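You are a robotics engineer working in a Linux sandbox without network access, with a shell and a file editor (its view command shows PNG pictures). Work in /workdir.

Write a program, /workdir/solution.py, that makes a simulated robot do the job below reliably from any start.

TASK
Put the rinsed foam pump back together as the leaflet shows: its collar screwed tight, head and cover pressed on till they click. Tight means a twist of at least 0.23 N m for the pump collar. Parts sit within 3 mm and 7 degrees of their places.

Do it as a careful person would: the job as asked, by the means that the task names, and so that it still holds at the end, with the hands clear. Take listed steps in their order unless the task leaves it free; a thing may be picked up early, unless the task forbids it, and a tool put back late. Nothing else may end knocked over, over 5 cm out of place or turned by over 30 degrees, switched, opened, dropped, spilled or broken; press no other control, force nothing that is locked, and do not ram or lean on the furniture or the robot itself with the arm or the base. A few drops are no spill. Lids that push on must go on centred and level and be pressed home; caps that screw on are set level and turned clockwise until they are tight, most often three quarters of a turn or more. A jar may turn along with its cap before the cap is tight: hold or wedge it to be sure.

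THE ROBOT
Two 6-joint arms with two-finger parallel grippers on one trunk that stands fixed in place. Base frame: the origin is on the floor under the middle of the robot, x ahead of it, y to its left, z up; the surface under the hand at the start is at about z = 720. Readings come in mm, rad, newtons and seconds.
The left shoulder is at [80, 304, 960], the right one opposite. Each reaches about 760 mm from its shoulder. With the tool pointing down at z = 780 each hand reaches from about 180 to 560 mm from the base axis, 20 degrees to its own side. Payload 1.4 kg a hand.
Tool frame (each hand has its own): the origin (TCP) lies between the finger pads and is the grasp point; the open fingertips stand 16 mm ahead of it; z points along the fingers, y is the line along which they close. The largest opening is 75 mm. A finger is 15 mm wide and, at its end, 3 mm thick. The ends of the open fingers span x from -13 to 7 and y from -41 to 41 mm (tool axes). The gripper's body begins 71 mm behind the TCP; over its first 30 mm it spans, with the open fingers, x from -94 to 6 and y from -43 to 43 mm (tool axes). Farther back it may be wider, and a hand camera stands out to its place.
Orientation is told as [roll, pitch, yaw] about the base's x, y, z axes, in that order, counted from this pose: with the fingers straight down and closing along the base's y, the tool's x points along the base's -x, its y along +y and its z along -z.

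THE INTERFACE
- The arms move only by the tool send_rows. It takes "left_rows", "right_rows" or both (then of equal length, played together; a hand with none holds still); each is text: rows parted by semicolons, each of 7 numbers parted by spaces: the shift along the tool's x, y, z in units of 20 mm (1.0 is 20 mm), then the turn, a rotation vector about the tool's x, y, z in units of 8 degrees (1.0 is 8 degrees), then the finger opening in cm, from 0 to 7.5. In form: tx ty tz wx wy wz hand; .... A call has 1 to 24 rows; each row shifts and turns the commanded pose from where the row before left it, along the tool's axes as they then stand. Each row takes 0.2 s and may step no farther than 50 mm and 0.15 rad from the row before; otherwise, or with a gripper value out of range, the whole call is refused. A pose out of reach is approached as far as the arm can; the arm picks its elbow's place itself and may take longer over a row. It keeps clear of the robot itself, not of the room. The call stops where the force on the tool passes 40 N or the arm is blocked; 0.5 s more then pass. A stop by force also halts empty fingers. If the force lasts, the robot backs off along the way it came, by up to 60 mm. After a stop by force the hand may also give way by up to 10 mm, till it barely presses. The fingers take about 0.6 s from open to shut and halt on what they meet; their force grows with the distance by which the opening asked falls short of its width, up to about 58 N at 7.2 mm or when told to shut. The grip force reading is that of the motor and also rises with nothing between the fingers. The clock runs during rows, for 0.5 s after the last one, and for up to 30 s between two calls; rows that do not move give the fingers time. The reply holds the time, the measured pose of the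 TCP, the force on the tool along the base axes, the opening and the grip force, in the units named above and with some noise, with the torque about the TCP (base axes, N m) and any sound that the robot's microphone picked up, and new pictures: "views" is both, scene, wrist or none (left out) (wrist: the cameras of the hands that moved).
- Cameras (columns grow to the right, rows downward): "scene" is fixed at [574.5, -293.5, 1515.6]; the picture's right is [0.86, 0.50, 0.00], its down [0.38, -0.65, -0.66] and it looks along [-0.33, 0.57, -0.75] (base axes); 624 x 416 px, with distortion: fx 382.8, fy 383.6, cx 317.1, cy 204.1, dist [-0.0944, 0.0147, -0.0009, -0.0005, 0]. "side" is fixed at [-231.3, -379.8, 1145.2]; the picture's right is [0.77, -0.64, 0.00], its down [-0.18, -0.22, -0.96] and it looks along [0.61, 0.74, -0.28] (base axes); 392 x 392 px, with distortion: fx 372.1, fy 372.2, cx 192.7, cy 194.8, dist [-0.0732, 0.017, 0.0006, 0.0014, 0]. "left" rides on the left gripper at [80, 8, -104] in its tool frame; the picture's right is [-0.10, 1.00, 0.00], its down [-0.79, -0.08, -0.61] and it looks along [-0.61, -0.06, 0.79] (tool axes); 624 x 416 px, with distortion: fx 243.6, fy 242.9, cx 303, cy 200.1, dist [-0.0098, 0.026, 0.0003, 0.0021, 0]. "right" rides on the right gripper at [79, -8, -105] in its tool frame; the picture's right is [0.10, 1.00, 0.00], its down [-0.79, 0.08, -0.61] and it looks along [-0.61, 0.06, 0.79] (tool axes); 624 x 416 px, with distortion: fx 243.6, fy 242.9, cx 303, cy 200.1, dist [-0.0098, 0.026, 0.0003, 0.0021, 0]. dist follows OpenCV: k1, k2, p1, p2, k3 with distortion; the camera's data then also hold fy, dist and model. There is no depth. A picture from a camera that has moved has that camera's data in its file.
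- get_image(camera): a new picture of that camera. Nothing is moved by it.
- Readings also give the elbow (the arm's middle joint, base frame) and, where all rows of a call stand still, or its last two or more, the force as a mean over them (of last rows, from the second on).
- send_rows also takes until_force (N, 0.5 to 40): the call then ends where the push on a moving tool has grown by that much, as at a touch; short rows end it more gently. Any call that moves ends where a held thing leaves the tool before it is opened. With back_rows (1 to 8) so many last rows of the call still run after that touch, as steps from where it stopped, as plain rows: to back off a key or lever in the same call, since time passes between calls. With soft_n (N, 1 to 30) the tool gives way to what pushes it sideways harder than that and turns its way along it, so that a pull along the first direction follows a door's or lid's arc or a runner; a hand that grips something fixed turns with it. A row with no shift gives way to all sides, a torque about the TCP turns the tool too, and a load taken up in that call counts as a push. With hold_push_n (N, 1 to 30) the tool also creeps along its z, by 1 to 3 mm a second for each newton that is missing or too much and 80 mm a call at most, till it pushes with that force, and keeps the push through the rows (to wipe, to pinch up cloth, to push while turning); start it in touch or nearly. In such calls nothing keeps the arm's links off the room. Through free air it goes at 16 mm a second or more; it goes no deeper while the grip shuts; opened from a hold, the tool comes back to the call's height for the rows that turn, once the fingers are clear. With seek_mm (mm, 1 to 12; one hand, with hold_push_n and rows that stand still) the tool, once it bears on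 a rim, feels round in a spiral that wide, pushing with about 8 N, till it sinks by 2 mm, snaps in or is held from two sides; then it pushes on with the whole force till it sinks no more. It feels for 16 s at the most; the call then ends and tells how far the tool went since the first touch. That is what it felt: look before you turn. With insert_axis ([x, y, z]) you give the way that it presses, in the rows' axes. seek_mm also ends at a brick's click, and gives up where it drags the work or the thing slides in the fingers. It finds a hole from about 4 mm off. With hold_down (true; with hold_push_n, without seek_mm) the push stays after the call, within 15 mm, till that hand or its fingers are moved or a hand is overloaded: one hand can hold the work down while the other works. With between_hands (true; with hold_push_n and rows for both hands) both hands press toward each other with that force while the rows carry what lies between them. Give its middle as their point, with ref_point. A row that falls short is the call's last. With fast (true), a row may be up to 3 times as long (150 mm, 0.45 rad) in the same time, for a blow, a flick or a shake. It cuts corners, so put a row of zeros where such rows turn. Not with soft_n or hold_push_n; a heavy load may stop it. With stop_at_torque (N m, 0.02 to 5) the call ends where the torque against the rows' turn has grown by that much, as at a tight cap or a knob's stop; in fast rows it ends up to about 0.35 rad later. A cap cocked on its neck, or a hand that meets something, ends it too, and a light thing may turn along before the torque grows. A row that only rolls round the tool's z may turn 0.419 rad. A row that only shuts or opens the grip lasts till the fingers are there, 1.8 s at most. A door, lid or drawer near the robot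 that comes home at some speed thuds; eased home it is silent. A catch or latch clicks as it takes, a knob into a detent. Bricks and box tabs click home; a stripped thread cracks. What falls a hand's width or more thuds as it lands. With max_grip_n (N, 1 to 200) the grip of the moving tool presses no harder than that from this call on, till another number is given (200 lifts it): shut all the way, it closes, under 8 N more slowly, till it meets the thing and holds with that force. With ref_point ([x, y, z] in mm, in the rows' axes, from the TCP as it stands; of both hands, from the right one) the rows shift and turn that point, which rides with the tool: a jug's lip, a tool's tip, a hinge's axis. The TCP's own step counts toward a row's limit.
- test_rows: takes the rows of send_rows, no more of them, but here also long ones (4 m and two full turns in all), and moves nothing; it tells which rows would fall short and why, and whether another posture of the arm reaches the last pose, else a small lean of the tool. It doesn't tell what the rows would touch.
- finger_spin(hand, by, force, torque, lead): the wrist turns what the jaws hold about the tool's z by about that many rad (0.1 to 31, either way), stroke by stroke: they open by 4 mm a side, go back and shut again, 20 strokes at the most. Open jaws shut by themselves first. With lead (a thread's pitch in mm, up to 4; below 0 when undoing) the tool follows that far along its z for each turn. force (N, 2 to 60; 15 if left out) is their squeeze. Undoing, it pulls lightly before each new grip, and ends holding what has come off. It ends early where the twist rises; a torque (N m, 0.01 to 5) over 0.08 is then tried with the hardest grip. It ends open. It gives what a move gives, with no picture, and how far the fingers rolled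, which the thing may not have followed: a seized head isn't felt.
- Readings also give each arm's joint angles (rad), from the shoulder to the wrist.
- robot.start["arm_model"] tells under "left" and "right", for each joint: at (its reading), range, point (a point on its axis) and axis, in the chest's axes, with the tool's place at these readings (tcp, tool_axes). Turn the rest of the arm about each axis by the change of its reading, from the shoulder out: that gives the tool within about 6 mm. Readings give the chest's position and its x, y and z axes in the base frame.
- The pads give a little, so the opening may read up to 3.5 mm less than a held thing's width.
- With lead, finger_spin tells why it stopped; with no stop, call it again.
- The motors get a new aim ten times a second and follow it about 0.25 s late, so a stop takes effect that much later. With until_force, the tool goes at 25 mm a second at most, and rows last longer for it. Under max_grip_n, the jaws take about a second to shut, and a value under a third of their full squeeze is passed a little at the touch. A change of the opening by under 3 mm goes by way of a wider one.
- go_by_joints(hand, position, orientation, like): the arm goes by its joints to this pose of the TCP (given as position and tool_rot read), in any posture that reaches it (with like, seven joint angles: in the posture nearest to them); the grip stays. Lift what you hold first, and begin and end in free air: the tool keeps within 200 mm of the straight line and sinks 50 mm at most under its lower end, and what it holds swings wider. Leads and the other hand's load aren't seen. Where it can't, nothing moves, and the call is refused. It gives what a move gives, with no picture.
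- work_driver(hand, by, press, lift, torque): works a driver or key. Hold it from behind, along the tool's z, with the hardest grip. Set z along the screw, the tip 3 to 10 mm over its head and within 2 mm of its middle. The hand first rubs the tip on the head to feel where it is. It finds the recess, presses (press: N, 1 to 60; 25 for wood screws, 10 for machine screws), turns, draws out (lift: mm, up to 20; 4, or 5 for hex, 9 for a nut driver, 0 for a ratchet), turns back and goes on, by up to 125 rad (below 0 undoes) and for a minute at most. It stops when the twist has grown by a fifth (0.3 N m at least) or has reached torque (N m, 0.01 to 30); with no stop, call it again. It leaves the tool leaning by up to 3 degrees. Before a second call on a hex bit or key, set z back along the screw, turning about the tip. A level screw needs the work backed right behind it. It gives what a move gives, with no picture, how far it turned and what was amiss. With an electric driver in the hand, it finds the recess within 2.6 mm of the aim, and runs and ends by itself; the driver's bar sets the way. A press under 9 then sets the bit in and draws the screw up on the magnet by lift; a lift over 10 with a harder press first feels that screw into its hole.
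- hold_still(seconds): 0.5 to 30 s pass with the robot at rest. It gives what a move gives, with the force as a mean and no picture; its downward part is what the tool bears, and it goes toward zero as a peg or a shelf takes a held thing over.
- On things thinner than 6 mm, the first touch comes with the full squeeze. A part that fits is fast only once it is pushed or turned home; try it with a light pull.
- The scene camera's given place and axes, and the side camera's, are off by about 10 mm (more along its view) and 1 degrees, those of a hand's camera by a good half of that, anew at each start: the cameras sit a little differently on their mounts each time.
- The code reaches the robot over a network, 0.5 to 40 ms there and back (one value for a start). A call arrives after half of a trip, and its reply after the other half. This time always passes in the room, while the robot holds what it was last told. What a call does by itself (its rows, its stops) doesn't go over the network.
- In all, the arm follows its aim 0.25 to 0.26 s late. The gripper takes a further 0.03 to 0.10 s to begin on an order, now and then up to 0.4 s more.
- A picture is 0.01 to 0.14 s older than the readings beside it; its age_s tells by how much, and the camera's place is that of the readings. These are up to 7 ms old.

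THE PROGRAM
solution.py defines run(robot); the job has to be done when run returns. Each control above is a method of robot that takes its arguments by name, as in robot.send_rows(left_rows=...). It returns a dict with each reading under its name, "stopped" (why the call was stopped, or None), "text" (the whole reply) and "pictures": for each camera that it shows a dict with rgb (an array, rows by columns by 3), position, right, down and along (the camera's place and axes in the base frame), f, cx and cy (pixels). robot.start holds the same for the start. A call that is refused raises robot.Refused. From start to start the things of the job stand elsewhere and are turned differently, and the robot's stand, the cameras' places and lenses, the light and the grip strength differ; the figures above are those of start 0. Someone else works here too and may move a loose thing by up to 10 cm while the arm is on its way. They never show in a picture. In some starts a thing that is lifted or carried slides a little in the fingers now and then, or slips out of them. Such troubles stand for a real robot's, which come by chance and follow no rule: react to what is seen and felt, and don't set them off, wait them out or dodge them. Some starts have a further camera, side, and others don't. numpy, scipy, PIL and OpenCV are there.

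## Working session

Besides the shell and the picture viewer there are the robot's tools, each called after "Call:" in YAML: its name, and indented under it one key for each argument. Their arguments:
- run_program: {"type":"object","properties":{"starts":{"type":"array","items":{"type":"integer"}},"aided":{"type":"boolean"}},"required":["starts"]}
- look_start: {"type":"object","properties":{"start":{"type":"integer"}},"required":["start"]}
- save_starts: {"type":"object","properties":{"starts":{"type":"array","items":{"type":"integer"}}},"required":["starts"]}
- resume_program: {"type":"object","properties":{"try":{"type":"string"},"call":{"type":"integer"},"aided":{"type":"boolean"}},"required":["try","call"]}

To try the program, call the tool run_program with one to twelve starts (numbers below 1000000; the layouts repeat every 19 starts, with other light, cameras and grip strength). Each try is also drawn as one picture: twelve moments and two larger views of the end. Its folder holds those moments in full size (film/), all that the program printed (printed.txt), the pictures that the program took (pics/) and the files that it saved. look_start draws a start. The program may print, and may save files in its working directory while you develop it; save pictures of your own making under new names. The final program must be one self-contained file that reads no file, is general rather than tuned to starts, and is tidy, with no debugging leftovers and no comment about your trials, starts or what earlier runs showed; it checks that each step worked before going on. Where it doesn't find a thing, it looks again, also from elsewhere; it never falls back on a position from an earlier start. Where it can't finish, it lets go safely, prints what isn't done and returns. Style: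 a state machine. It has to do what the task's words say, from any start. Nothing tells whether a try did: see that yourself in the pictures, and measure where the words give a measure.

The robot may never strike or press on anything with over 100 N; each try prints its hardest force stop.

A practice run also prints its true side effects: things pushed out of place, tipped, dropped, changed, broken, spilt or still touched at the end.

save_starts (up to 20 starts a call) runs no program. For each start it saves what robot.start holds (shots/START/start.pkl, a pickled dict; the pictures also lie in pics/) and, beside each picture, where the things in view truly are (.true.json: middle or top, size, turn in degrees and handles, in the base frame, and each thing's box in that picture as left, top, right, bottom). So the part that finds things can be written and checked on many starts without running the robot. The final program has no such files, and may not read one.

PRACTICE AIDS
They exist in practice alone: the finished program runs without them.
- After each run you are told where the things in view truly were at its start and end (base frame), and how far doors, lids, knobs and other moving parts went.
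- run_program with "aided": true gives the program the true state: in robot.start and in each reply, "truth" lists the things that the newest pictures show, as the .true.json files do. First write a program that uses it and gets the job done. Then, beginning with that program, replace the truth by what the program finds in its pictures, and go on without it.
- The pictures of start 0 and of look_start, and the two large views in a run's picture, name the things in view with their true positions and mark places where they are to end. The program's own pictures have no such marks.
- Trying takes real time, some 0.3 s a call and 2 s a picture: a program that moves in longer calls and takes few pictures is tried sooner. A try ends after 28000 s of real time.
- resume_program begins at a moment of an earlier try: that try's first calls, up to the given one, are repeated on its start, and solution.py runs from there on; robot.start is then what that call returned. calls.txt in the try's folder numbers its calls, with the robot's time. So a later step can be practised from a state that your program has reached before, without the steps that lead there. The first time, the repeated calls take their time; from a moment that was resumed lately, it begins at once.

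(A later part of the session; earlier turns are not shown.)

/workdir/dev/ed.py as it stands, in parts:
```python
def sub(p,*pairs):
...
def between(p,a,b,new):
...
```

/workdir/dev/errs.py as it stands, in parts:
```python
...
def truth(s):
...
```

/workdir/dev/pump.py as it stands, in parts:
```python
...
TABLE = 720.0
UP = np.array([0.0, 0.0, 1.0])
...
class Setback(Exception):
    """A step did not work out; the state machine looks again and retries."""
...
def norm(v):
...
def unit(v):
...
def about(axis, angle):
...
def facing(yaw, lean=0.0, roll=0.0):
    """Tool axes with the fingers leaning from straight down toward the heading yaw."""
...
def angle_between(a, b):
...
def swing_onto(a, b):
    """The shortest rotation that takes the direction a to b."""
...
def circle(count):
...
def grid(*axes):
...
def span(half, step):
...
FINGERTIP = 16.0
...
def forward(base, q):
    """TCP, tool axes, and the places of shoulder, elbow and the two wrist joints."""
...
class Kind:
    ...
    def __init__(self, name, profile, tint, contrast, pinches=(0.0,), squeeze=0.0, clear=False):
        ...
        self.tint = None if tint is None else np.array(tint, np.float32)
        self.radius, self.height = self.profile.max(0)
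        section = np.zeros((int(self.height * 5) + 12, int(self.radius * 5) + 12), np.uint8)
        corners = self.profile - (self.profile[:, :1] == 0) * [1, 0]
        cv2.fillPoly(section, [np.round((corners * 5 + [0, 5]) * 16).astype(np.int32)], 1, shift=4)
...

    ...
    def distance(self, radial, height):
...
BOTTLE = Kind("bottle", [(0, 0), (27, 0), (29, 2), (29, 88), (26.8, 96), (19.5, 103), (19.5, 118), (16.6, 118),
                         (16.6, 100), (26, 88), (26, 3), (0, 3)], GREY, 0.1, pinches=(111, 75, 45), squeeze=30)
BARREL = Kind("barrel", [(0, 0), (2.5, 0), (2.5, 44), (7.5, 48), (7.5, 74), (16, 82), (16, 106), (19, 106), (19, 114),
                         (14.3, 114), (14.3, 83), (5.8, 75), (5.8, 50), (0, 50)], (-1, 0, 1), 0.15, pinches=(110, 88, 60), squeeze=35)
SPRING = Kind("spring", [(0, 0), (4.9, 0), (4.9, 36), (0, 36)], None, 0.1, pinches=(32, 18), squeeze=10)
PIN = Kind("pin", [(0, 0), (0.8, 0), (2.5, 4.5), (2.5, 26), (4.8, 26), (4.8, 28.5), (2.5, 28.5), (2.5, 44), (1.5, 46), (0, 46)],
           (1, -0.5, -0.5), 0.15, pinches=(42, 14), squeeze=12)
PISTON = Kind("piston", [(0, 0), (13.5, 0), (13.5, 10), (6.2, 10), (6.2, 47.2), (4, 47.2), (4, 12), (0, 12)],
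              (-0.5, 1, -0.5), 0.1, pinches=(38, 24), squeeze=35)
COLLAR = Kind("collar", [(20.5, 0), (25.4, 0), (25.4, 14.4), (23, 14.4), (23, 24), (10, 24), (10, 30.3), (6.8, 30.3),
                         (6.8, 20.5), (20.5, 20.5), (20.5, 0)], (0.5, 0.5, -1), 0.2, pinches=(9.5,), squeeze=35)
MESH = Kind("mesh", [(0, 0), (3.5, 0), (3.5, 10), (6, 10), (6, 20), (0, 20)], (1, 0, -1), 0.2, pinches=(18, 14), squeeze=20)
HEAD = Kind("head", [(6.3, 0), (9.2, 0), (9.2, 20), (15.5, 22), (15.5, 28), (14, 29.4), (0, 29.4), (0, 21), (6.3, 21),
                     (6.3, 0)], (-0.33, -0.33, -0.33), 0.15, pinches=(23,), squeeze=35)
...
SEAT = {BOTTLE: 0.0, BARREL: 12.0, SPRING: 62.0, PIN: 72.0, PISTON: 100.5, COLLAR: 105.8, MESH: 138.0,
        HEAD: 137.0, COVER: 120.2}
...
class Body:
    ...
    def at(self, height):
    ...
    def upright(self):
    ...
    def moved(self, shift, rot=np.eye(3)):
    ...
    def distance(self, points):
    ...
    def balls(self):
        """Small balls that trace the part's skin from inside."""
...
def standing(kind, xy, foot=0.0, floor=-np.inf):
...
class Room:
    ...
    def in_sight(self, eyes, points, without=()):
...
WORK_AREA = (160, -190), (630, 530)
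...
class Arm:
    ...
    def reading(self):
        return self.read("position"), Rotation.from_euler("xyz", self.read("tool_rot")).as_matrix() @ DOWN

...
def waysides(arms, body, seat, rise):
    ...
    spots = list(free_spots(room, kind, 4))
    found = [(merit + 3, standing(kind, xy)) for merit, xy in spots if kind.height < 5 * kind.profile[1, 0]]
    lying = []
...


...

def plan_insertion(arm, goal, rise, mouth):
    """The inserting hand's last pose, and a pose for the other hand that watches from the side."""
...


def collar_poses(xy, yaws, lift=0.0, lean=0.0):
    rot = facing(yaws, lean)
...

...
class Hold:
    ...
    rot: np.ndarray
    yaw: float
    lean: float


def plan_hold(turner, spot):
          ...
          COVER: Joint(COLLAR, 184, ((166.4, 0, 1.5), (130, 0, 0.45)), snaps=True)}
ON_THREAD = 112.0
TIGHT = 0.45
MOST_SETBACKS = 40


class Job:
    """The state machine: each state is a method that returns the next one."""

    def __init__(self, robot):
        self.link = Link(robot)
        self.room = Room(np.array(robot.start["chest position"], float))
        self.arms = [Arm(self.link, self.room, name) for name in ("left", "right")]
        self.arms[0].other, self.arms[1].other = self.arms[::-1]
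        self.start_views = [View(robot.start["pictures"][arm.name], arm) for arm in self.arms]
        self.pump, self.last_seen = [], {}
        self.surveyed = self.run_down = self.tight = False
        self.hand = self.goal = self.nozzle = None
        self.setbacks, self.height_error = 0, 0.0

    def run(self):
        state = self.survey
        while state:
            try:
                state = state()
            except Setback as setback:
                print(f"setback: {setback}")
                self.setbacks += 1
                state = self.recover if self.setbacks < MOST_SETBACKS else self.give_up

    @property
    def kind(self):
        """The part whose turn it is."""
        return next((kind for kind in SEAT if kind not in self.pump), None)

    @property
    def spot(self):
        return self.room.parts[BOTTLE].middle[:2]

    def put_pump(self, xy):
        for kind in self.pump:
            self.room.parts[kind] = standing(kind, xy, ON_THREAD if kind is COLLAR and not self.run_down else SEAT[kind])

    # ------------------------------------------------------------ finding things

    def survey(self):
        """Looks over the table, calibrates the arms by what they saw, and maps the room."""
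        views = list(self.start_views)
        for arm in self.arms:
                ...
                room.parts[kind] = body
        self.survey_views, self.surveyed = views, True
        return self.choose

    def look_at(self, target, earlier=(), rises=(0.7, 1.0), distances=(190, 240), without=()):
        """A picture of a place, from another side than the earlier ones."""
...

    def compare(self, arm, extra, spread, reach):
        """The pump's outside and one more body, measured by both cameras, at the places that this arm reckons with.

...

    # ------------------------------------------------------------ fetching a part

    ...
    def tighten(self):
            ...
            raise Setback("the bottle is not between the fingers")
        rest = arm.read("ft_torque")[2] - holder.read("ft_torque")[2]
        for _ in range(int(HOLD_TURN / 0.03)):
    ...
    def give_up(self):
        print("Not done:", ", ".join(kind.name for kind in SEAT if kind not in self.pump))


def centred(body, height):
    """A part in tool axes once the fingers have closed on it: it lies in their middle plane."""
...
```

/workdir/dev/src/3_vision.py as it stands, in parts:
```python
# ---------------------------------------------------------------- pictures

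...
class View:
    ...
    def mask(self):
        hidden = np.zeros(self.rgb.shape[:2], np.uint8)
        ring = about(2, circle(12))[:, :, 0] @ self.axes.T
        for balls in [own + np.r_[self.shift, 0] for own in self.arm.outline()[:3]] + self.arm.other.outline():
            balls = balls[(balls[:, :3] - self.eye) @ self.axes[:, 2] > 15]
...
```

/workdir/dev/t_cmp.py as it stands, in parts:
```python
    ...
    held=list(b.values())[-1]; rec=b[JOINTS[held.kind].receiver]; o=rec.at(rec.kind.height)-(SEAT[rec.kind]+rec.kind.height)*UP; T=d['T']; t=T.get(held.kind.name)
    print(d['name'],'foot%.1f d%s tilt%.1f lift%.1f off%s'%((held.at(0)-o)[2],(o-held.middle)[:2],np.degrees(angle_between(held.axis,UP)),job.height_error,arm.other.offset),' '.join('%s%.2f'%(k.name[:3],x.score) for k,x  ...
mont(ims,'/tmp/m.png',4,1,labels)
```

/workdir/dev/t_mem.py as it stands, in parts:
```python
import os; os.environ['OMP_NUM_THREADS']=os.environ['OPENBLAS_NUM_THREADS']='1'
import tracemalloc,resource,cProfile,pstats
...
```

View /tmp/m.png

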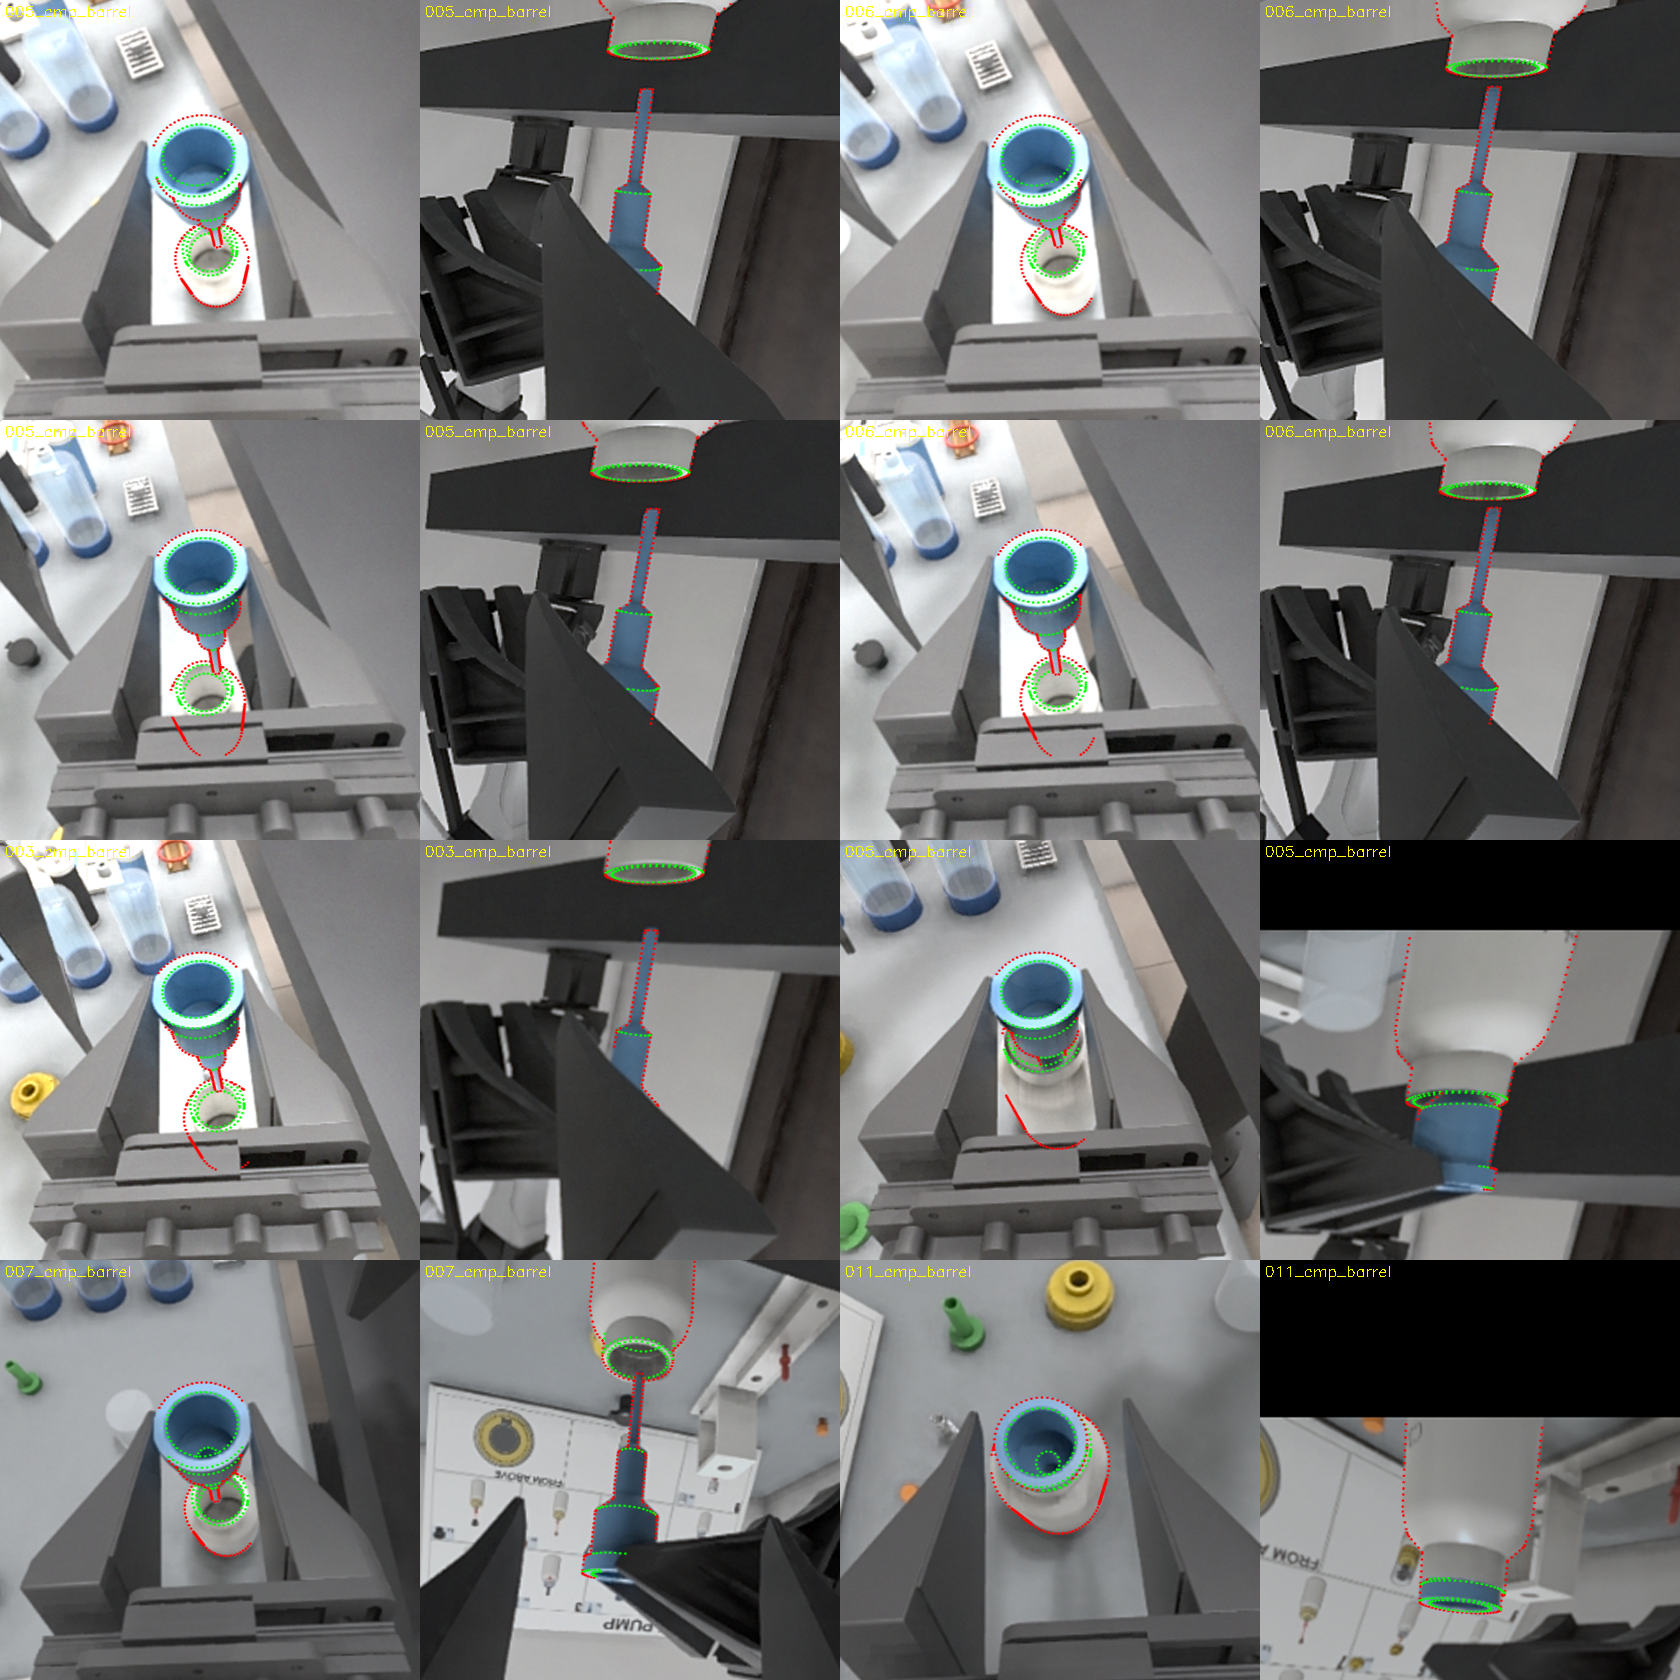

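```bash
cd /workdir/dev; python3 - <<'E'
from ed import *
sub('3_vision.py',
("""        ring = about(2, circle(12))[:, :, 0] @ self.axes.T
""","""        ring = unit(grid(*[(-1, -0.4, 0.4, 1)] * 3))
"""),
("""        hidden = np.zeros(self.rgb.shape[:2], np.uint8)""","""        hidden = np.zeros(self.raw.shape[:2], np.uint8)"""))
between('6_plans.py','def plan_insertion','def collar_poses','''def plan_watch(arm, mouth, merits, paths, rots):
    """Which of an arm's paths to take, and a pose from which the other hand then watches from the side."""
    view_merits, view_tcps, view_rots, sights = viewpoints(arm.other, mouth, (0.2, 0.4, 0.6), (150, 180, 215, 260), SEAT)
    view_joints = arm.other.solve(view_tcps, view_rots)
    best = -np.inf, None, None
    for k in np.argsort(-merits)[:24:2]:
        if merits[k] == -np.inf or not len(sights):
            break
        joints = arm.solve(paths[k], np.array([rots[k]] * len(paths[k])))
        beside = arm.balls(joints, arm.gap + 12, arm.load).reshape(-1, 4)
        own_sight = unit((mouth - paths[k, 0] - rots[k] @ arm.eye) * [1, 1, 0])
        across = np.abs(np.cross(own_sight, unit(sights * [1, 1, 0]))[:, 2])
        merit = merits[k] + view_merits + 3 * np.minimum(across, 0.92)
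        chosen = np.argsort(-merit)[:400]
        free = arm.other.clearance(view_joints[chosen], 75.0, without=(*SEAT, "table"), beside=beside)
        merit = np.where(free > 14, merit[chosen] + np.minimum(free, 35) / 25, -np.inf)
        if merit.max() > best[0]:
            v = chosen[merit.argmax()]
            best = merit.max(), k, (view_tcps[v], view_rots[v])
    if best[1] is None:
        raise Setback("there is no room for both hands at the pump")
    return best[1:]


def plan_insertion(arm, goal, rise, mouth):
    """The inserting hand's last pose, and the pose of the other hand that watches."""
    merits, tcps, rots = placings(arm, arm.load[0], arm.gap, goal, rise)
    top = goal.middle[2] + rise - (rots[0] @ arm.load[0].middle)[2]
    paths = tcps[:, None] + np.linspace(0, max(top - tcps[0, 2], 50), 3)[:, None] * UP
    k, watch = plan_watch(arm, mouth, merits, paths, rots)
    return (tcps[k], rots[k]), watch


''')
s=open('/workdir/dev/src/7_job.py').read()
head=s[:s.index('class Job:')]
survey=s[s.index('    def survey(self):'):s.index('    def look_at(')]
compare=s[s.index('    def compare('):s.index('    # ------------------------------------------------------------ fetching')]
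tail=s[s.index('def centred('):]
new=head+'''class Job:
    """The state machine: each state is a method that returns the next one."""

    def __init__(self, robot):
        self.link = Link(robot)
        self.room = Room(np.array(robot.start["chest position"], float))
        self.arms = [Arm(self.link, self.room, name) for name in ("left", "right")]
        self.arms[0].other, self.arms[1].other = self.arms[::-1]
        self.views = [View(robot.start["pictures"][arm.name], arm) for arm in self.arms]
        self.pump, self.on_bottle, self.last_seen = [], [BOTTLE], {}
        self.surveyed = self.run_down = self.tight = self.cocked = False
        self.hand, self.goal, self.nozzle, self.hold = self.arms[0], None, None, None
        self.setbacks, self.presses, self.height_error = 0, 0, 0.0

    def run(self):
        state = self.survey
        while state:
            try:
                state = state()
            except Setback as setback:
                print(f"setback: {setback}")
                self.setbacks += 1
                state = self.recover if self.setbacks < MOST_SETBACKS else self.give_up

    @property
    def kind(self):
        """The part whose turn it is."""
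        return next((kind for kind in SEAT if kind not in self.pump), None)

    @property
    def carrier(self):
        return next((arm for arm in self.arms if arm.load), None)

    @property
    def spot(self):
        """Where the pump stands, or last stood."""
        return (self.room.parts[BOTTLE].middle if BOTTLE in self.room.parts else self.last_seen[BOTTLE])[:2]

    def level(self, kind):
        """How high a part's foot should be over the table for now."""
        return ON_THREAD if kind is COLLAR and not self.run_down else SEAT[kind]

    def put_pump(self, xy):
        for kind in self.pump:
            self.room.parts[kind] = standing(kind, xy, self.level(kind))

    def over_pump(self, body):
        return bool(self.pump) and norm(body.middle[:2] - self.spot) < 30 and body.middle[2] > TABLE + 60

    def choose(self):
        """Decides on the next step of the leaflet."""
        if self.carrier and len(self.carrier.load) > 1:
            return self.lower_pump
        if self.pump and BOTTLE not in self.room.parts:
            return self.find_pump
        if self.carrier:
            return self.put_down if self.goal else self.insert
        if COLLAR in self.pump and not self.tight:
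            return self.lift_pump if self.run_down else self.screw
        kind = self.kind
        if kind is None:
            return self.finish
        body = self.room.parts.get(kind) or self.hunt(kind)
        if kind is BOTTLE and body.upright and self.stands_well(body):
            return self.start_pump
        if not body.upright:
            seen, _ = self.study(body)
            if seen is None:
                self.lose(kind, "is not where it seemed to be")
            self.room.parts[kind] = seen
        return self.fetch

    # ------------------------------------------------------------ finding things

'''+survey.replace('list(self.start_views)','self.views[:2]').replace('self.survey_views, self.surveyed','self.views, self.surveyed')+'''    def look_at(self, target, kind, earlier=(), rises=(0.7, 1.0), distances=(190, 240)):
        """A picture of a place where a part may be, from another side than the earlier ones."""
        if kind is BOTTLE:
            rises, distances = (0.95, 1.2), (300, 350)
        options = []
        for arm in (arm for arm in self.arms if not arm.load):
            merits, tcps, rots, sights = viewpoints(arm, target, rises, distances, (kind,))
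            for view in earlier:
                if view.shows(target) and norm(target - view.eye) < distances[-1] + 90:
                    merits = merits - 3 * np.maximum(sights @ unit(target - view.eye) - 0.5, 0)
            if len(merits):
                best = merits.argmax()
                options.append((merits[best] - 0.3 * (arm is not self.hand), arm, tcps[best], rots[best]))
        if not options:
            return []
        _, arm, tcp, rot = max(options, key=lambda option: option[0])
        self.make_way(arm)
        arm.travel(tcp, rot)
        return self.link.look(arm)

    def make_way(self, arm):
        self.hand = arm
        arm.other.park()

    def study(self, body):
        """Looks at a part closely from two sides and finds it anew in those pictures."""
        views = []
        for _ in range(2):
            views += self.look_at(np.r_[body.middle[:2], max(body.middle[2], TABLE + 12)], body.kind, views)
        seen = search(views, self.room, body.kind, around(body.middle, 40 + body.kind.height / 2))
        trace("study", views, body, seen)
        return seen, views

    def hunt(self, kind):
        """Looks for a part where it is likeliest and has been looked for least, till it is found."""
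        (x0, y0), (x1, y1) = WORK_AREA
        places = grid(np.arange(x0 + 10, x1, 20), np.arange(y0 + 10, y1, 20), [TABLE + 14])
        places = places[self.room.distance(places, ("table",)) > 3]
        near = self.last_seen.get(kind)
        hope = np.ones(len(places)) if near is None else 0.03 + np.exp(-(norm(places[:, :2] - near[:2]) / 110) ** 2)
        views, counted = [], self.views if near is None else []
        for _ in range(16):
            for view in counted:
                seen = view.shows(places) & (norm(places - view.eye) < 380) & self.room.in_sight(view.eye, places)
                hope[seen] *= 0.3
            target = places[((cdist(places, places) < 50) @ hope * hope).argmax()]
            counted = self.look_at(target, kind, views)
            views += counted
            hope[norm(places - target) < 30] *= 0.5
            body = search(views, self.room, kind, around(target, 170)) if counted else None
            trace("hunt", views, kind, target, body)
            if body:
                body, counted = self.study(body)
                views += counted
                if body:
                    self.room.parts[kind] = body
                    return body
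        self.setbacks += MOST_SETBACKS // 4
        raise Setback(f"the {kind.name} is nowhere to be seen")

    def lose(self, kind, why):
        self.last_seen[kind], self.nozzle = self.room.parts.pop(kind).middle, None
        raise Setback(f"the {kind.name} {why}")

    def find_pump(self):
        """Looks for the pump. If it has fallen over, only what the collar holds is still on it."""
        for kind in self.pump:
            self.room.parts.pop(kind, None)
        bottle = self.hunt(BOTTLE)
        if bottle.upright:
            self.put_pump(bottle.middle)
            return self.choose
        self.on_bottle, self.pump = self.pump if self.run_down else [BOTTLE], []
        return self.set_aside if self.carrier else self.choose

    def outside(self):
        """The parts of the pump that can be seen from outside."""
        hidden = [SPRING, PIN] + [BARREL] * (COLLAR in self.pump) + [PISTON, MESH] * (HEAD in self.pump)
        return [self.room.parts[kind] for kind in self.pump if kind not in hidden]

    def sight_pump(self, arm):
        """Finds the pump anew in a picture of the hand that is over it."""
        view, = self.link.look(arm)
        pump = self.outside()
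        (moved,), (merit,) = likeliest([sightings(view, pump, pump, 18)], [(1,)], [(8, 8, 2)])
        trace("seen", view, pump[-1].moved(moved), pump[-1], merit)
        if merit < 0.6:
            self.lose(BOTTLE, "is not where it was")
        self.put_pump(self.spot + moved[:2])

'''+compare+'''    def inspect(self, kind):
        """A part of the pump as it is seen to sit, and how far that is over its seat."""
        arm, mouth = self.hand, np.r_[self.spot, TABLE + SEAT[kind] + kind.height / 2]
        tcp, rot = arm.other.pose()
        sight = (mouth - tcp - rot @ arm.other.eye) @ rot @ arm.other.eye_axes
        if norm(sight) > 290 or unit(sight)[2] < 0.7 or arm.other.gap < 70:
            tcp, rot = arm.pose()
            _, watch = plan_watch(arm, mouth, np.zeros(1), tcp[None, None], rot[None])
            arm.other.grip(75)
            arm.other.travel(*watch)
        seen = self.compare(arm, standing(kind, self.spot, self.level(kind)), (1, 1, 3, 0.03), 12)[kind]
        seen.middle = seen.middle + self.height_error * UP
        trace("check", seen)
        return seen, seen.at(0)[2] - TABLE - SEAT[kind]

    # ------------------------------------------------------------ fetching a part

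    def stands_well(self, bottle):
        xy = bottle.middle[:2]
        return (spot_merit(self.room, BOTTLE, xy[None])[0] > min(next(free_spots(self.room, BOTTLE, 1))[0] - 0.8, 0.5)
                and len(stroke_range(self.arms[0], xy)) > 35)

    def start_pump(self):
        self.pump = list(self.on_bottle)
        self.put_pump(self.spot)
        return self.choose

    def fetch(self):
        """Picks the next part in a grip that leads to its seat or, failing that, to a better place."""
        kind = self.kind
        body, merit, grip, seat, rise = self.room.parts[kind], -np.inf, None, None, 60
        if kind is not BOTTLE:
            seat, rise = standing(kind, self.spot, SEAT[kind]), JOINTS[kind].hover - SEAT[kind]
            merit, grip, _ = best_grip(self.arms, body, [kind.pinch], [(0, seat)], rise, self.nozzle)
        self.goal = None
        if merit < 1.5:
            pinches = kind.pinches[kind is BOTTLE and self.run_down:]
            _, other, self.goal = best_grip(self.arms, body, pinches, waysides(self.arms, body, seat, rise), 60, self.nozzle)
            grip = other or grip
        if grip is None:
            self.lose(kind, "cannot be gripped where it seems to be")
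        trace("grip", grip, self.goal)
        self.pick(grip)
        return self.choose

    def pick(self, grip):
        arm, kind, planned = grip.arm, grip.body.kind, grip.body.middle
        self.make_way(arm)
        arm.grip(grip.opening)
        arm.travel(grip.tcp - APPROACH * grip.rot[:, 2], grip.rot)
        for back, reach in ((14, 16), (0, 7)):
            view, = self.link.look(arm)
            seen = refine([view], best_shift([view], grip.body, grid(span(reach, 1), span(reach, 1), [0])))
            trace("pick", view, seen, grip.body)
            if seen.score < 0.3:
                self.lose(kind, "is not where it was")
            self.room.parts[kind] = seen
            if kind is HEAD and seen.upright and back:
                self.nozzle = find_nozzle(view, seen)
                trace("nozzle", self.nozzle)
                if abs(self.nozzle @ grip.rot[:, 1]) > 0.7:
                    raise Setback("the head's nozzle would be between the fingers")
            if norm(seen.middle - planned) > 14:
                raise Setback(f"the {kind.name} has moved")
            grip = grip.on(seen)
            tcp = grip.tcp - back * grip.rot[:, 2]
            if not arm.line(tcp, grip.rot, step=8, until_force=12):
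                raise Setback(f"a finger met something at the {kind.name}")
            arm.settle(tcp, grip.rot, 0.7)
        out = np.zeros(3) if self.over_pump(seen) else way_out(self.room, seen)
        arm.grip(0, kind.squeeze)
        trace("gap", arm.gap, grip.width)
        if not (max(grip.width - 4.5, 1) < arm.gap < grip.width + 5):
            arm.grip(grip.opening)
            self.lose(kind, "is not between the fingers")
        arm.take([self.room.parts.pop(kind)])
        arm.load, self.nozzle = [centred(arm.load[0], grip.pinch)], None
        if out.any():
            arm.line(arm.pose()[0] + out, grip.rot, step=6)
        self.lift(arm, 50)

    def lift(self, arm, least=0):
        """Raises what a hand holds off the table or out of the pump."""
        (tcp, rot), body = arm.pose(), arm.held()[0]
        wanted = JOINTS[body.kind].hover if body.kind in JOINTS and self.over_pump(body) else 45
        rise = max(least, TABLE + wanted - body.balls()[:, 2].min())
        if rise > 3:
            arm.line(tcp + rise * UP, rot, step=12)

    @staticmethod
    def lower(arm, tcp, rot, push, beyond):
        """Goes straight down to tcp and up to beyond mm farther, till it pushes with push newtons.

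        The push is judged both by the force reading and by how far the soft arm falls short.
        """
        rest, short = arm.read("ft_force")[2], 0.0
        while (over := (arm.pose()[0] - tcp)[2]) > 0.7 - beyond and arm.read("ft_force")[2] - rest + 1.2 * short < 2 * push:
            goal = max(over - np.clip(over - 7, 3, 9), -beyond)
            arm.line(tcp + goal * UP, rot, step=5)
            short = max(short + (arm.pose()[0] - tcp)[2] - goal - 0.3, 0)
            trace("steer", np.r_[0, 0, tcp[2] - arm.pose()[0][2]] + [short, 0, 0], 0, arm.read("ft_force")[2] - rest)
        if short > 2:
            arm.nudge(short * UP)

    @staticmethod
    def release(arm, back=45):
        """Opens the fingers and draws them clear."""
        arm.load = []
        arm.grip(arm.gap + (7 if arm.gap < 14 else 14))
        tcp, rot = arm.pose()
        away = unit(UP - rot[:, 2])
        arm.line(tcp + 14 * away, rot, step=5)
        arm.line(tcp + back * away, rot)

    def set_aside(self):
        """Chooses a place on the table for the held part."""
        arm = self.carrier
        kind = arm.load[0].kind
        goals = [body for _, xy in free_spots(self.room, kind, 3) for body in (*other_ways(kind, xy), standing(kind, xy))
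                 if kind.stands or not body.upright]
        self.goal = max(goals, key=lambda goal: placings(arm, arm.load[0], arm.gap, goal, 60)[0].max() + 3 * goal.upright)
        return self.put_down

    def put_down(self):
        """Sets the held part on the table."""
        arm, goal = self.carrier, self.goal
        merits, tcps, rots = placings(arm, arm.load[0], arm.gap, goal, 60)
        if merits.max() == -np.inf:
            self.setbacks += 1
            return self.set_aside if self.setbacks < MOST_SETBACKS else self.give_up
        tcp, rot = tcps[merits.argmax()], rots[merits.argmax()]
        self.make_way(arm)
        arm.travel(tcp + 50 * UP, rot)
        arm.line(tcp + 16 * UP, rot, step=10)
        self.lower(arm, tcp, rot, 3, 14)
        self.room.parts[goal.kind] = replace(goal, middle=np.r_[arm.held()[0].middle[:2], goal.middle[2]])
        self.release(arm)
        view, = self.link.look(arm)
        seen = refine([view], best_shift([view], self.room.parts[goal.kind], grid(span(8, 1), span(8, 1), [0])))
        trace("seen", view, seen, goal)
        if seen.score < 0.3:
            self.lose(goal.kind, "did not stay as it was put")
        self.room.parts[goal.kind] = seen
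        return self.start_pump if goal.kind is BOTTLE and goal.upright else self.choose

    # ------------------------------------------------------------ putting it together

    def aim(self, arm, reach):
        """Measures the held part against the pump. Gives the point of the table under the receiving
        mouth, and the tool axes that hold the part upright."""
        kind = arm.load[0].kind
        bodies = self.compare(arm, arm.held()[0], (2.5, 2.5, 2.5, 0.04), reach)
        held, receiver = bodies[kind], bodies[JOINTS[kind].receiver]
        trace("aim", held, receiver, bodies)
        if held.score < 0.25:
            raise Setback(f"the {kind.name} is not seen in the fingers")
        arm.take([held])
        top = receiver.kind.height
        return receiver.at(top) - (SEAT[receiver.kind] + top) * UP, swing_onto(held.axis, UP) @ arm.pose()[1]

    @staticmethod
    def carry(arm, origin, rot, level):
        """Brings the held part's foot to level over origin."""
        tcp = origin + level * UP - rot @ arm.load[0].at(0)
        if not arm.line(tcp, rot, step=8, until_force=12):
            raise Setback(f"the {arm.load[0].kind.name} met something")
        arm.settle(tcp, rot, 1.5)

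    @staticmethod
    def steer(arm, origin, gate, floor):
        """Edges the held part down to floor, passing the gate only when centred. False where it catches."""
        level, tip, within = gate
        tries = stalls = 0
        while stalls < 4:
            miss = origin + (level + tip) * UP - arm.held()[0].at(tip)
            if miss[2] > level - floor:
                return True
            sink = 1.8
            if miss[2] < -0.2 and norm(miss[:2]) > within and tries < 8:
                sink, tries = np.clip(-miss[2] - 1.2, -0.5, sink), tries + (miss[2] > -2.5)
            before = arm.pose()[0][2]
            arm.nudge(np.r_[0.8 * miss[:2], -sink])
            stalls = stalls + 1 if sink > 1.5 and before - arm.pose()[0][2] < 0.7 else max(stalls - 1, 0)
            trace("steer", miss, sink, arm.read("ft_force")[2])
            if arm.read("ft_force")[2] > 9:
                break
        return False

    def insert(self):
        """Centres the held part on the pump and lowers it in."""
        arm = self.hand = self.carrier
        kind, joint, seat = self.kind, JOINTS[self.kind], self.level(self.kind)
        mouth = np.r_[self.spot, TABLE + SEAT[joint.receiver] + joint.receiver.height]
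        (last, rot), watch = plan_insertion(arm, standing(kind, self.spot, seat), joint.hover - seat, mouth)
        foot = (last + rot @ arm.load[0].at(0))[2] - TABLE
        if not self.over_pump(arm.held()[0]):
            arm.other.park()
        arm.travel(last + (joint.hover - foot) * UP, rot)
        arm.other.grip(75)
        arm.other.travel(*watch)
        origin, rot = self.aim(arm, 13)
        if angle_between(arm.held()[0].axis, UP) > 0.08 or kind is BARREL:
            self.carry(arm, origin, rot, joint.hover - 8)
            origin, rot = self.aim(arm, 6)
        for gate in joint.gates:
            if gate[0] < foot:
                break
            for attempt in range(8):
                self.carry(arm, origin, rot, gate[0] + 5)
                if attempt or gate[0] + gate[1] > 110:
                    origin, rot = self.aim(arm, 4)
                probe = 0.7 * about(2, 2.4 * attempt)[:, 0] * (attempt > 1)
                if self.steer(arm, origin + probe, gate, max(gate[0] - 2.5, foot)):
                    break
                trace("caught")
            else:
                raise Setback(f"the {kind.name} does not go in")
        self.link.snaps = self.presses = 0
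        if foot > seat + 3:
            self.carry(arm, origin, rot, foot + 4)
            self.steer(arm, origin, (foot + 1, 0, 0.5), foot + 1)
        else:
            tcp = origin + seat * UP - rot @ arm.load[0].at(0)
            self.lower(arm, tcp, rot, *((PRESS, 16) if joint.snaps else (5, 2)))
        self.room.parts[kind] = standing(kind, self.spot, seat)
        self.release(arm)
        arm.error[11] += 0.7 * self.height_error
        return self.check

    def check(self):
        """Sees whether the part just let go sits as it should."""
        kind = self.kind
        self.room.parts[kind] = standing(kind, self.spot, self.level(kind))
        seen, high = self.inspect(kind)
        if kind in (SPRING, PIN):
            views = self.look_at(np.r_[self.spot, TABLE + 126], BARREL, rises=(1.45,), distances=(160, 190))
            trace("seen", views[0], self.room.parts[kind], self.room.parts[kind])
        elif seen.score < 0.25:
            self.lose(kind, "is not on the pump")
        elif JOINTS[kind].snaps and (high > 2 or not self.link.snaps) and self.presses < 3:
            return self.press
        elif high > 2 + self.level(kind) - SEAT[kind] or angle_between(seen.axis, UP) > 0.09:
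            self.room.parts[kind] = seen
            raise Setback(f"the {kind.name} is not seated")
        self.pump.append(kind)
        self.put_pump(self.spot)
        for arm in self.arms:
            arm.barred = []
        return self.choose

    def press(self):
        """Pushes the head or the cover home with the shut fingertips."""
        arm, kind = self.arms[0], self.kind
        self.presses += 1
        self.make_way(arm)
        rot = facing(np.median(stroke_range(arm, self.spot)))
        top = TABLE + SEAT[kind] + kind.height + FINGERTIP
        arm.grip(75)
        arm.travel(np.r_[self.spot, top + 25], rot)
        self.sight_pump(arm)
        arm.grip(0, 20)
        arm.line(np.r_[self.spot, top + 16], rot, step=5)
        self.lower(arm, np.r_[self.spot, top], rot, PRESS + 2 * self.presses, 18)
        arm.line(np.r_[self.spot, top + 25], rot, step=10)
        arm.grip(75)
        return self.check

    # ------------------------------------------------------------ the collar

    def grip_collar(self, arm, yaw, squeeze, lean=0.0):
        tcp, rot = collar_poses(self.spot, yaw, 0, lean)
        arm.grip(72)
        arm.travel(tcp + 40 * UP, rot)
        self.sight_pump(arm)
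        tcp, rot = collar_poses(self.spot, yaw, 0, lean)
        if not arm.line(tcp, rot, step=8, until_force=12):
            raise Setback("a finger met the pump")
        arm.settle(tcp, rot)
        self.pinch_round(arm, COLLAR, squeeze)

    @staticmethod
    def pinch_round(arm, kind, squeeze):
        arm.grip(0, squeeze)
        trace("gap", arm.gap, 2 * kind.radius)
        if abs(arm.gap - 2 * kind.radius) > 4:
            raise Setback(f"the {kind.name} is not between the fingers")

    def spin(self, angle, push):
        """Turns the collar, clockwise for an angle over 0, stroke by stroke with the pump pressed on the table."""
        arm = self.arms[0]
        self.make_way(arm)
        left = abs(angle)
        while left > 0:
            yaws = stroke_range(arm, self.spot)[::int(np.sign(angle))][:6 + int(left / 0.07)]
            if len(yaws) < 6:
                raise Setback("there is no room to turn the collar")
            self.grip_collar(arm, yaws[0], COLLAR.squeeze)
            for part in np.array_split(yaws[2::2], max(1, len(yaws) // 14)):
                tcp = arm.pose()[0]
                tcps = np.linspace(tcp, np.r_[self.spot, tcp[2]], len(part) + 1)[1:]
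                arm.play(*forward(arm.base, arm.solve(tcps, facing(part)))[:2], hold_push_n=push)
                trace("spun", arm.pose()[0] - np.r_[self.spot, TABLE], arm.read("ft_force"), arm.read("ft_torque")[2])
            self.put_pump(arm.pose()[0])
            self.release(arm, 40)
            left -= abs(yaws[0] - yaws[-1])

    def screw(self):
        """Runs the collar down its thread while the bottle stands on the table."""
        self.spin(THREAD + 1.5, 8)
        self.run_down = True
        self.put_pump(self.spot)
        self.cocked = self.inspect(COLLAR)[1] > 2.2
        return self.unscrew if self.cocked else self.choose

    def unscrew(self):
        """Turns a collar that has gone on askew off its thread, to be set on afresh."""
        self.spin(-THREAD, 2)
        self.run_down = self.cocked = self.tight = False
        self.put_pump(self.spot)
        self.pump.remove(COLLAR)
        raise Setback("the collar went on askew")

    def lift_pump(self):
        """Lifts the pump by its collar, to where the other hand has room to hold the bottle."""
        arm = self.arms[0]
        self.make_way(arm)
        _, self.hold = _, hold = plan_hold(arm, self.spot)
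        if hold is None:
            raise Setback("there is no room to hold the bottle")
        self.grip_collar(arm, hold.yaw, 58, hold.lean)
        self.last_seen[BOTTLE] = self.room.parts[BOTTLE].middle
        arm.take([self.room.parts.pop(kind) for kind in self.pump[::-1]])
        hold.down = tcp, rot = arm.pose()
        arm.line(tcp + hold.lift * UP, rot, step=12)
        arm.travel(*collar_poses(hold.xy, hold.yaw, hold.lift, hold.lean))
        return self.hold_bottle

    def hold_bottle(self):
        arm, hold = self.carrier, self.hold
        holder, pump = arm.other, [body for body in arm.held() if body.kind in (COLLAR, BOTTLE)]
        holder.grip(75)
        holder.travel(pump[-1].at(HOLD_HEIGHT) - HOLD_APPROACH * hold.rot[:, 2], hold.rot)
        view, = self.link.look(holder)
        (moved,), (merit,) = likeliest([sightings(view, pump, pump, 18)], [(1,)], [(6, 6, 6)])
        trace("hold", view, pump[-1].moved(moved), pump[-1], merit)
        if merit < 0.3:
            raise Setback("the bottle is not seen under the hand")
        tcp = pump[-1].at(HOLD_HEIGHT) + moved - 4 * hold.rot[:, 2]
        if not holder.line(tcp, hold.rot, step=8, until_force=12):
            raise Setback("a finger met the bottle")
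        holder.settle(tcp, hold.rot)
        self.pinch_round(holder, BOTTLE, 50)
        return self.tighten

    def tighten(self):
        """Twists the collar against the held bottle till both hands feel that it is tight."""
        arm = self.carrier
        holder = arm.other
        for _ in range(8):
            rest, turned = arm.read("ft_torque")[2] - holder.read("ft_torque")[2], 0.0
            while turned < HOLD_TURN and not self.tight:
                arm.twist(-0.03)
                turned += 0.03
                twist = (arm.read("ft_torque")[2] - holder.read("ft_torque")[2] - rest) / 2
                trace("twist", twist, arm, holder)
                self.tight = twist > TIGHT
            if self.tight:
                arm.twist(0.1)
                return self.lower_pump
            arm.grip(62)
            for _ in range(4):
                arm.twist(turned / 4)
            self.pinch_round(arm, COLLAR, 58)
        raise Setback("the collar does not get tight")

    def lower_pump(self):
        """Lets go of the bottle and stands the pump back on the table."""
        arm = self.hand = self.carrier
        holder, (down, _) = arm.other, self.hold.down
        arm.grip(0, 58)
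        holder.grip(75)
        tcp, rot = holder.pose()
        if norm((tcp - arm.held()[-1].middle)[:2]) < HOLD_APPROACH - 10:
            holder.line(tcp - HOLD_APPROACH * rot[:, 2], rot, step=10)
        holder.park()
        rot = swing_onto(arm.held()[-1].axis, UP) @ arm.pose()[1]
        arm.travel(down + 45 * UP, rot)
        arm.line(down + 16 * UP, rot, step=10)
        self.lower(arm, down, rot, 3, 14)
        self.put_pump(arm.held()[0].middle)
        self.release(arm)
        if self.tight and self.inspect(COLLAR)[1] > 2.2:
            return self.unscrew
        return self.choose

    # ------------------------------------------------------------ the end, and mishaps

    def recover(self):
        """Notes what has been dropped and draws the hands clear of whatever they were at."""
        arm = self.carrier
        if arm and len(arm.load) > 1 and arm.holds():
            return self.lower_pump
        fallen = arm.held()[-1] if arm and not arm.holds() else None
        if fallen:
            self.last_seen[fallen.kind], arm.load = fallen.middle, []
        for arm in self.arms:
            tcp, rot = arm.pose()
            free = arm.clearance(np.array([arm.joints(), arm.solve(tcp - 45 * rot[:, 2], rot)]))
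            if arm.load:
                self.lift(arm)
            elif (arm is self.hand and tcp[2] < TABLE + 190 or free[0] < 15) and free[1] > min(free[0], 0):
                arm.grip(arm.gap + 14)
                arm.line(tcp - 45 * rot[:, 2], rot, step=8)
        if fallen and fallen.kind is self.kind and BOTTLE in self.room.parts and self.over_pump(fallen):
            return self.check
        return self.choose if self.surveyed else self.survey

    def finish(self):
        for arm in self.arms:
            arm.park()
        print("The pump is assembled.")

    def give_up(self):
        """Sets down what is held, if that can be done, and says what is left."""
        try:
            if self.carrier and self.carrier.holds():
                (self.lower_pump if len(self.carrier.load) > 1 else self.set_aside())()
            for arm in self.arms:
                arm.park()
        except Setback as setback:
            print(f"setback: {setback}")
        left = [f"the {kind.name} is not fitted" for kind in SEAT if kind not in self.pump]
        print("Not done:", "; ".join(left + ["the collar is not tight"] * (not self.tight)) or "the hands are not parked")


'''+tail
new=new.replace("ON_THREAD = 112.0\nTIGHT = 0.45\n","ON_THREAD, THREAD = 112.0, 9.5\nTIGHT, PRESS = 0.45, 13.0\n")
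open('/workdir/dev/src/7_job.py','w').write(new)
sub('6_plans.py',("    yaw: float\n    lean: float\n","    yaw: float\n    lean: float\n    down: tuple = None\n"),
("for merit, xy in spots if kind.height < 5 * kind.profile[1, 0]]","for merit, xy in spots if kind.stands]"))
sub('2_parts.py',("        self.radius, self.height = self.profile.max(0)\n","        self.radius, self.height = self.profile.max(0)\n        self.stands = self.height < 5 * self.profile[1, 0]\n"))
E
sh build.sh
cat > devrun.py <<'E'
"""Development wrapper: logs, overlays, truth."""
import os; os.environ['OMP_NUM_THREADS']=os.environ['OPENBLAS_NUM_THREADS']='1'
import re,time,pickle,traceback,resource,cv2,numpy as np; cv2.setNumThreads(1)
import pump; from pump import *
np.set_printoptions(suppress=True,linewidth=200,precision=1)
STD=re.compile(r'^(time_s|left_|right_|chest|stops so far|left joints|right joints|head pan)')
G={'n':0,'pics':0,'T':{},'job':None,'k':0,'args':None}
class Log:
    def __init__(s,robot): s.robot=robot; s.start=robot.start; s.Refused=robot.Refused
    def send_rows(s,**kw):
        r=s.robot.send_rows(**kw); G['n']+=1; G['pics']+=len(r.get('pictures') or {})
        if r.get('pictures') and 'truth' in r: G['T']={t['name'].split()[-1]:t for t in r['truth']}
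        for l in r['text'].split('\n'):
            if l.strip() and not STD.match(l) and '.png' not in l and l!='taken': print('   [%d] %s'%(G['n'],l[:200]), *([a.joints().round(2).tolist() for a in G['job'].arms] if 'reach' in l else []))
        return r
def overlay(view,bodies,half=70,sc=4):
    im=(255*np.clip(view.rgb*0.55,0,1)**0.8).astype(np.uint8)[:,:,::-1].copy()
    b=bodies[-1]; c=view.project(b.middle if len(bodies)==1 or b.kind is not BARREL else (b.middle+bodies[0].at(118))/2); half=int(max(half,1.0*243*b.kind.height/norm(b.middle-view.eye))); half=min(half,150); sc=420/(2*half)
    M=np.array([[sc,0,(half-c[0])*sc],[0,sc,(half-c[1])*sc]]); im=cv2.warpAffine(im,M,(420,420),flags=cv2.INTER_CUBIC)
    for b in bodies:
        p,_,o=view.edges_of(b,bodies); keep=view.shows(p)
        for u,oo in zip(view.project(p[keep]),o[keep]): cv2.circle(im,tuple(np.round((M@np.r_[u,1])*8).astype(int)),5,(0,0,255) if oo.any() else (0,255,0),-1,cv2.LINE_AA,3)
    return im
def save(tag,im):
    name='%03d_%s'%(G['k'],tag); cv2.imwrite('ov/%s.jpg'%name,im); return name
PB=lambda b:(b.kind.name,b.middle,b.axis,b.floor,b.score)
def dump(hand):
    os.makedirs('ov',exist_ok=True); G['k']+=1
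    job=G['job']; r=dict(job.link.reply); r['pictures']={k:{**p,'rgb':cv2.imencode('.png',p['rgb'])[1]} for k,p in r['pictures'].items()}
    pickle.dump(dict(reply=r,arms=[(a.error,a.eye,a.eye_axes,[PB(b) for b in a.load]) for a in job.arms],blocks=job.room.blocks,parts=[PB(b) for b in job.room.parts.values()],pump=[k.name for k in job.pump],run_down=job.run_down,offsets=[a.offset for a in job.arms],T=G['T'],hand=hand,args=G['args'],call=G['n']),open('ov/%03d_.pkl'%G['k'],'wb'))
def tr(name):
    t=G['T'].get(name); return t and np.array(t['centre'])
def tinfo(b):
    t=G['T'].get(b.kind.name); return t and 'T%s %s'%(b.middle-t['centre'],t['tilt']) or ''
def desc(b): return 'None' if b is None else '%s s%.2f tilt%.0f %s'%(b.middle,b.score,np.degrees(angle_between(b.axis,UP)),tinfo(b))
def trace(what,*a):
    job=G['job']
    if what!='steer' and G.get('steer'): print('    steer',' '.join(G.pop('steer')))
    if what in('pick','hold','seen'):
        view,seen,was=a[:3]; n=save(what+'_'+seen.kind.name,overlay(view,[seen])); pickle.dump((PB(seen),PB(was)),open('ov/%03d.was'%G['k'],'wb'))
        print('  %s %s d%s s%.2f tilt%.0f'%(n,view.arm.name[0],seen.middle-was.middle,a[3] if len(a)>3 else seen.score,np.degrees(angle_between(seen.axis,UP))),tinfo(seen))
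    elif what=='merits': G['merits']='m'+'/'.join('%.1f'%m for m in a[0])
    elif what=='compare':
        own,side,bodies=a; bs=[b.moved(own.shift) for b in bodies.values()]; G['bodies']=bodies
        G['last']=save('cmp_'+bs[-1].kind.name,np.hstack([overlay(own,bs),overlay(side,bs)]))+' '+G['merits']
    elif what=='aim':
        held,rec,bodies=a; kind=held.kind; t,b=tr(kind.name),tr(rec.kind.name) if tr(rec.kind.name) is not None else tr('bottle'); o=rec.at(rec.kind.height)-(SEAT[rec.kind]+rec.kind.height)*UP
        print('  %s foot%.1f d%s tilt%.1f lift%.1f'%(G['last'],(held.at(0)-o)[2],(o-held.middle)[:2],np.degrees(angle_between(held.axis,UP)),job.height_error),' '.join('%s%.2f'%(k.name[:3],b.score) for k,b in bodies.items()),
              'T foot%.0f d%s tilt%s'%(t[2]-720-kind.height/2,(b-t)[:2],G['T'][kind.name]['tilt']) if t is not None and b is not None else '')
    elif what=='check':
        body,=a; t=G['T'].get(body.kind.name)
        print('  %s CHECK %.1f tilt%.1f'%(G['last'],body.at(0)[2]-720-SEAT[body.kind],np.degrees(angle_between(body.axis,UP))),' '.join('%s%.2f'%(k.name[:3],b.score) for k,b in G['bodies'].items()),t and 'T %.1f tilt%s'%(t['centre'][2]-720-body.kind.height/2-SEAT[body.kind],t['tilt']) or '')
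    elif what=='study': print('  %03d study(%d)'%(G['k'],len(a[0])),desc(a[2]))
    elif what=='hunt': print('  %03d hunt %s at'%(G['k'],a[1].name),a[2][:2],desc(a[3]),'T',tr(a[1].name))
    elif what=='grip': g=a[0]; print('  grip %s pinch%d play%d aside%d lean%.2f m%.1f'%(g.arm.name[0],g.pinch,g.play,g.aside,angle_between(-g.rot[:,2],g.body.axis),g.merit),a[1] and 'goal %s %s'%(a[1].middle,a[1].axis) or '')
    elif what=='steer': G.setdefault('steer',[]).append('%.1f/%.1f/%.0f'%(norm(a[0][:2]),-a[0][2],a[2]))
    elif what=='twist': G.setdefault('steer',[]).append('%.2f(%.2f,%.2f,%.0f)'%(a[0],a[1].read('ft_torque')[2],a[2].read('ft_torque')[2],np.degrees(a[1].read('tool_rot')[2])))
    else: print(' ',what,*[np.round(x,2) if isinstance(x,(float,np.ndarray)) else x for x in a])
pump.trace=trace
def run(robot,most=10,hook=None):
    import sys; out=sys.stdout; sys.stdout=open('log.txt','w',buffering=1)
    t0=time.time(); job=G['job']=Job(Log(robot))
    for name in 'survey find_pump fetch set_aside put_down insert check screw unscrew lift_pump hold_bottle tighten lower_pump press recover finish give_up'.split():
        if hasattr(job,name):
            def wrap(f,name=name):
                def g():
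                    trace_flush(); print('%s %s call%d real%.0f sim%.0f'%(name.upper(),job.kind and job.kind.name,G['n'],time.time()-t0,job.link.reply['time_s']),flush=True)
                    return f()
                return g
            setattr(job,name,wrap(getattr(job,name)))
    look,compare=job.link.look,job.compare
    def look2(*arms):
        v=look(*arms)
        if job.surveyed: dump(arms[0].name)
        G['args']=None; return v
    def compare2(arm,extra,*a,**k): G['args']=(PB(extra),a,k); return compare(arm,extra,*a,**k)
    job.link.look,job.compare=look2,compare2
    pump.MOST_SETBACKS=most
    if hook: hook(job)
    try: job.run()
    except Exception: print(traceback.format_exc())
    print('END calls %d pics %d real %.0f cpu %.0f setbacks %d MB %d'%(G['n'],G['pics'],time.time()-t0,time.process_time(),job.setbacks,resource.getrusage(0).ru_maxrss/1000))
    sys.stdout.close(); sys.stdout=out; L=open('log.txt').read().split('\n'); print('\n'.join([l[:90] for l in L if l.startswith(('setback','END','Not done','The pump','Traceback'))][-5:]))
def trace_flush():
    if G.get('steer'): print('    steer',' '.join(G.pop('steer')))
E
python3 t_mem.py 2>&1 | head -22 | tail -12; cat build.sh
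```

```text
cover peak 216 cur 216 cpu 37.7
spring peak 220 cur 220 cpu 40.0
setup peak 246 cur 213 cpu 40.8
grip bottle peak 246 cur 214 cpu 41.0
grip peak 246 cur 214 cpu 41.8
insertion peak 246 cur 214 cpu 42.2
route peak 246 cur 214 cpu 42.2
grip peak 246 cur 214 cpu 42.6
insertion peak 246 cur 214 cpu 44.6
route peak 246 cur 214 cpu 44.7
viewp peak 246 cur 214 cpu 44.8
hold peak 246 cur 214 cpu 48.5
#!/bin/sh
cd /workdir/dev; cat src/[0-9]*.py > pump.py
```

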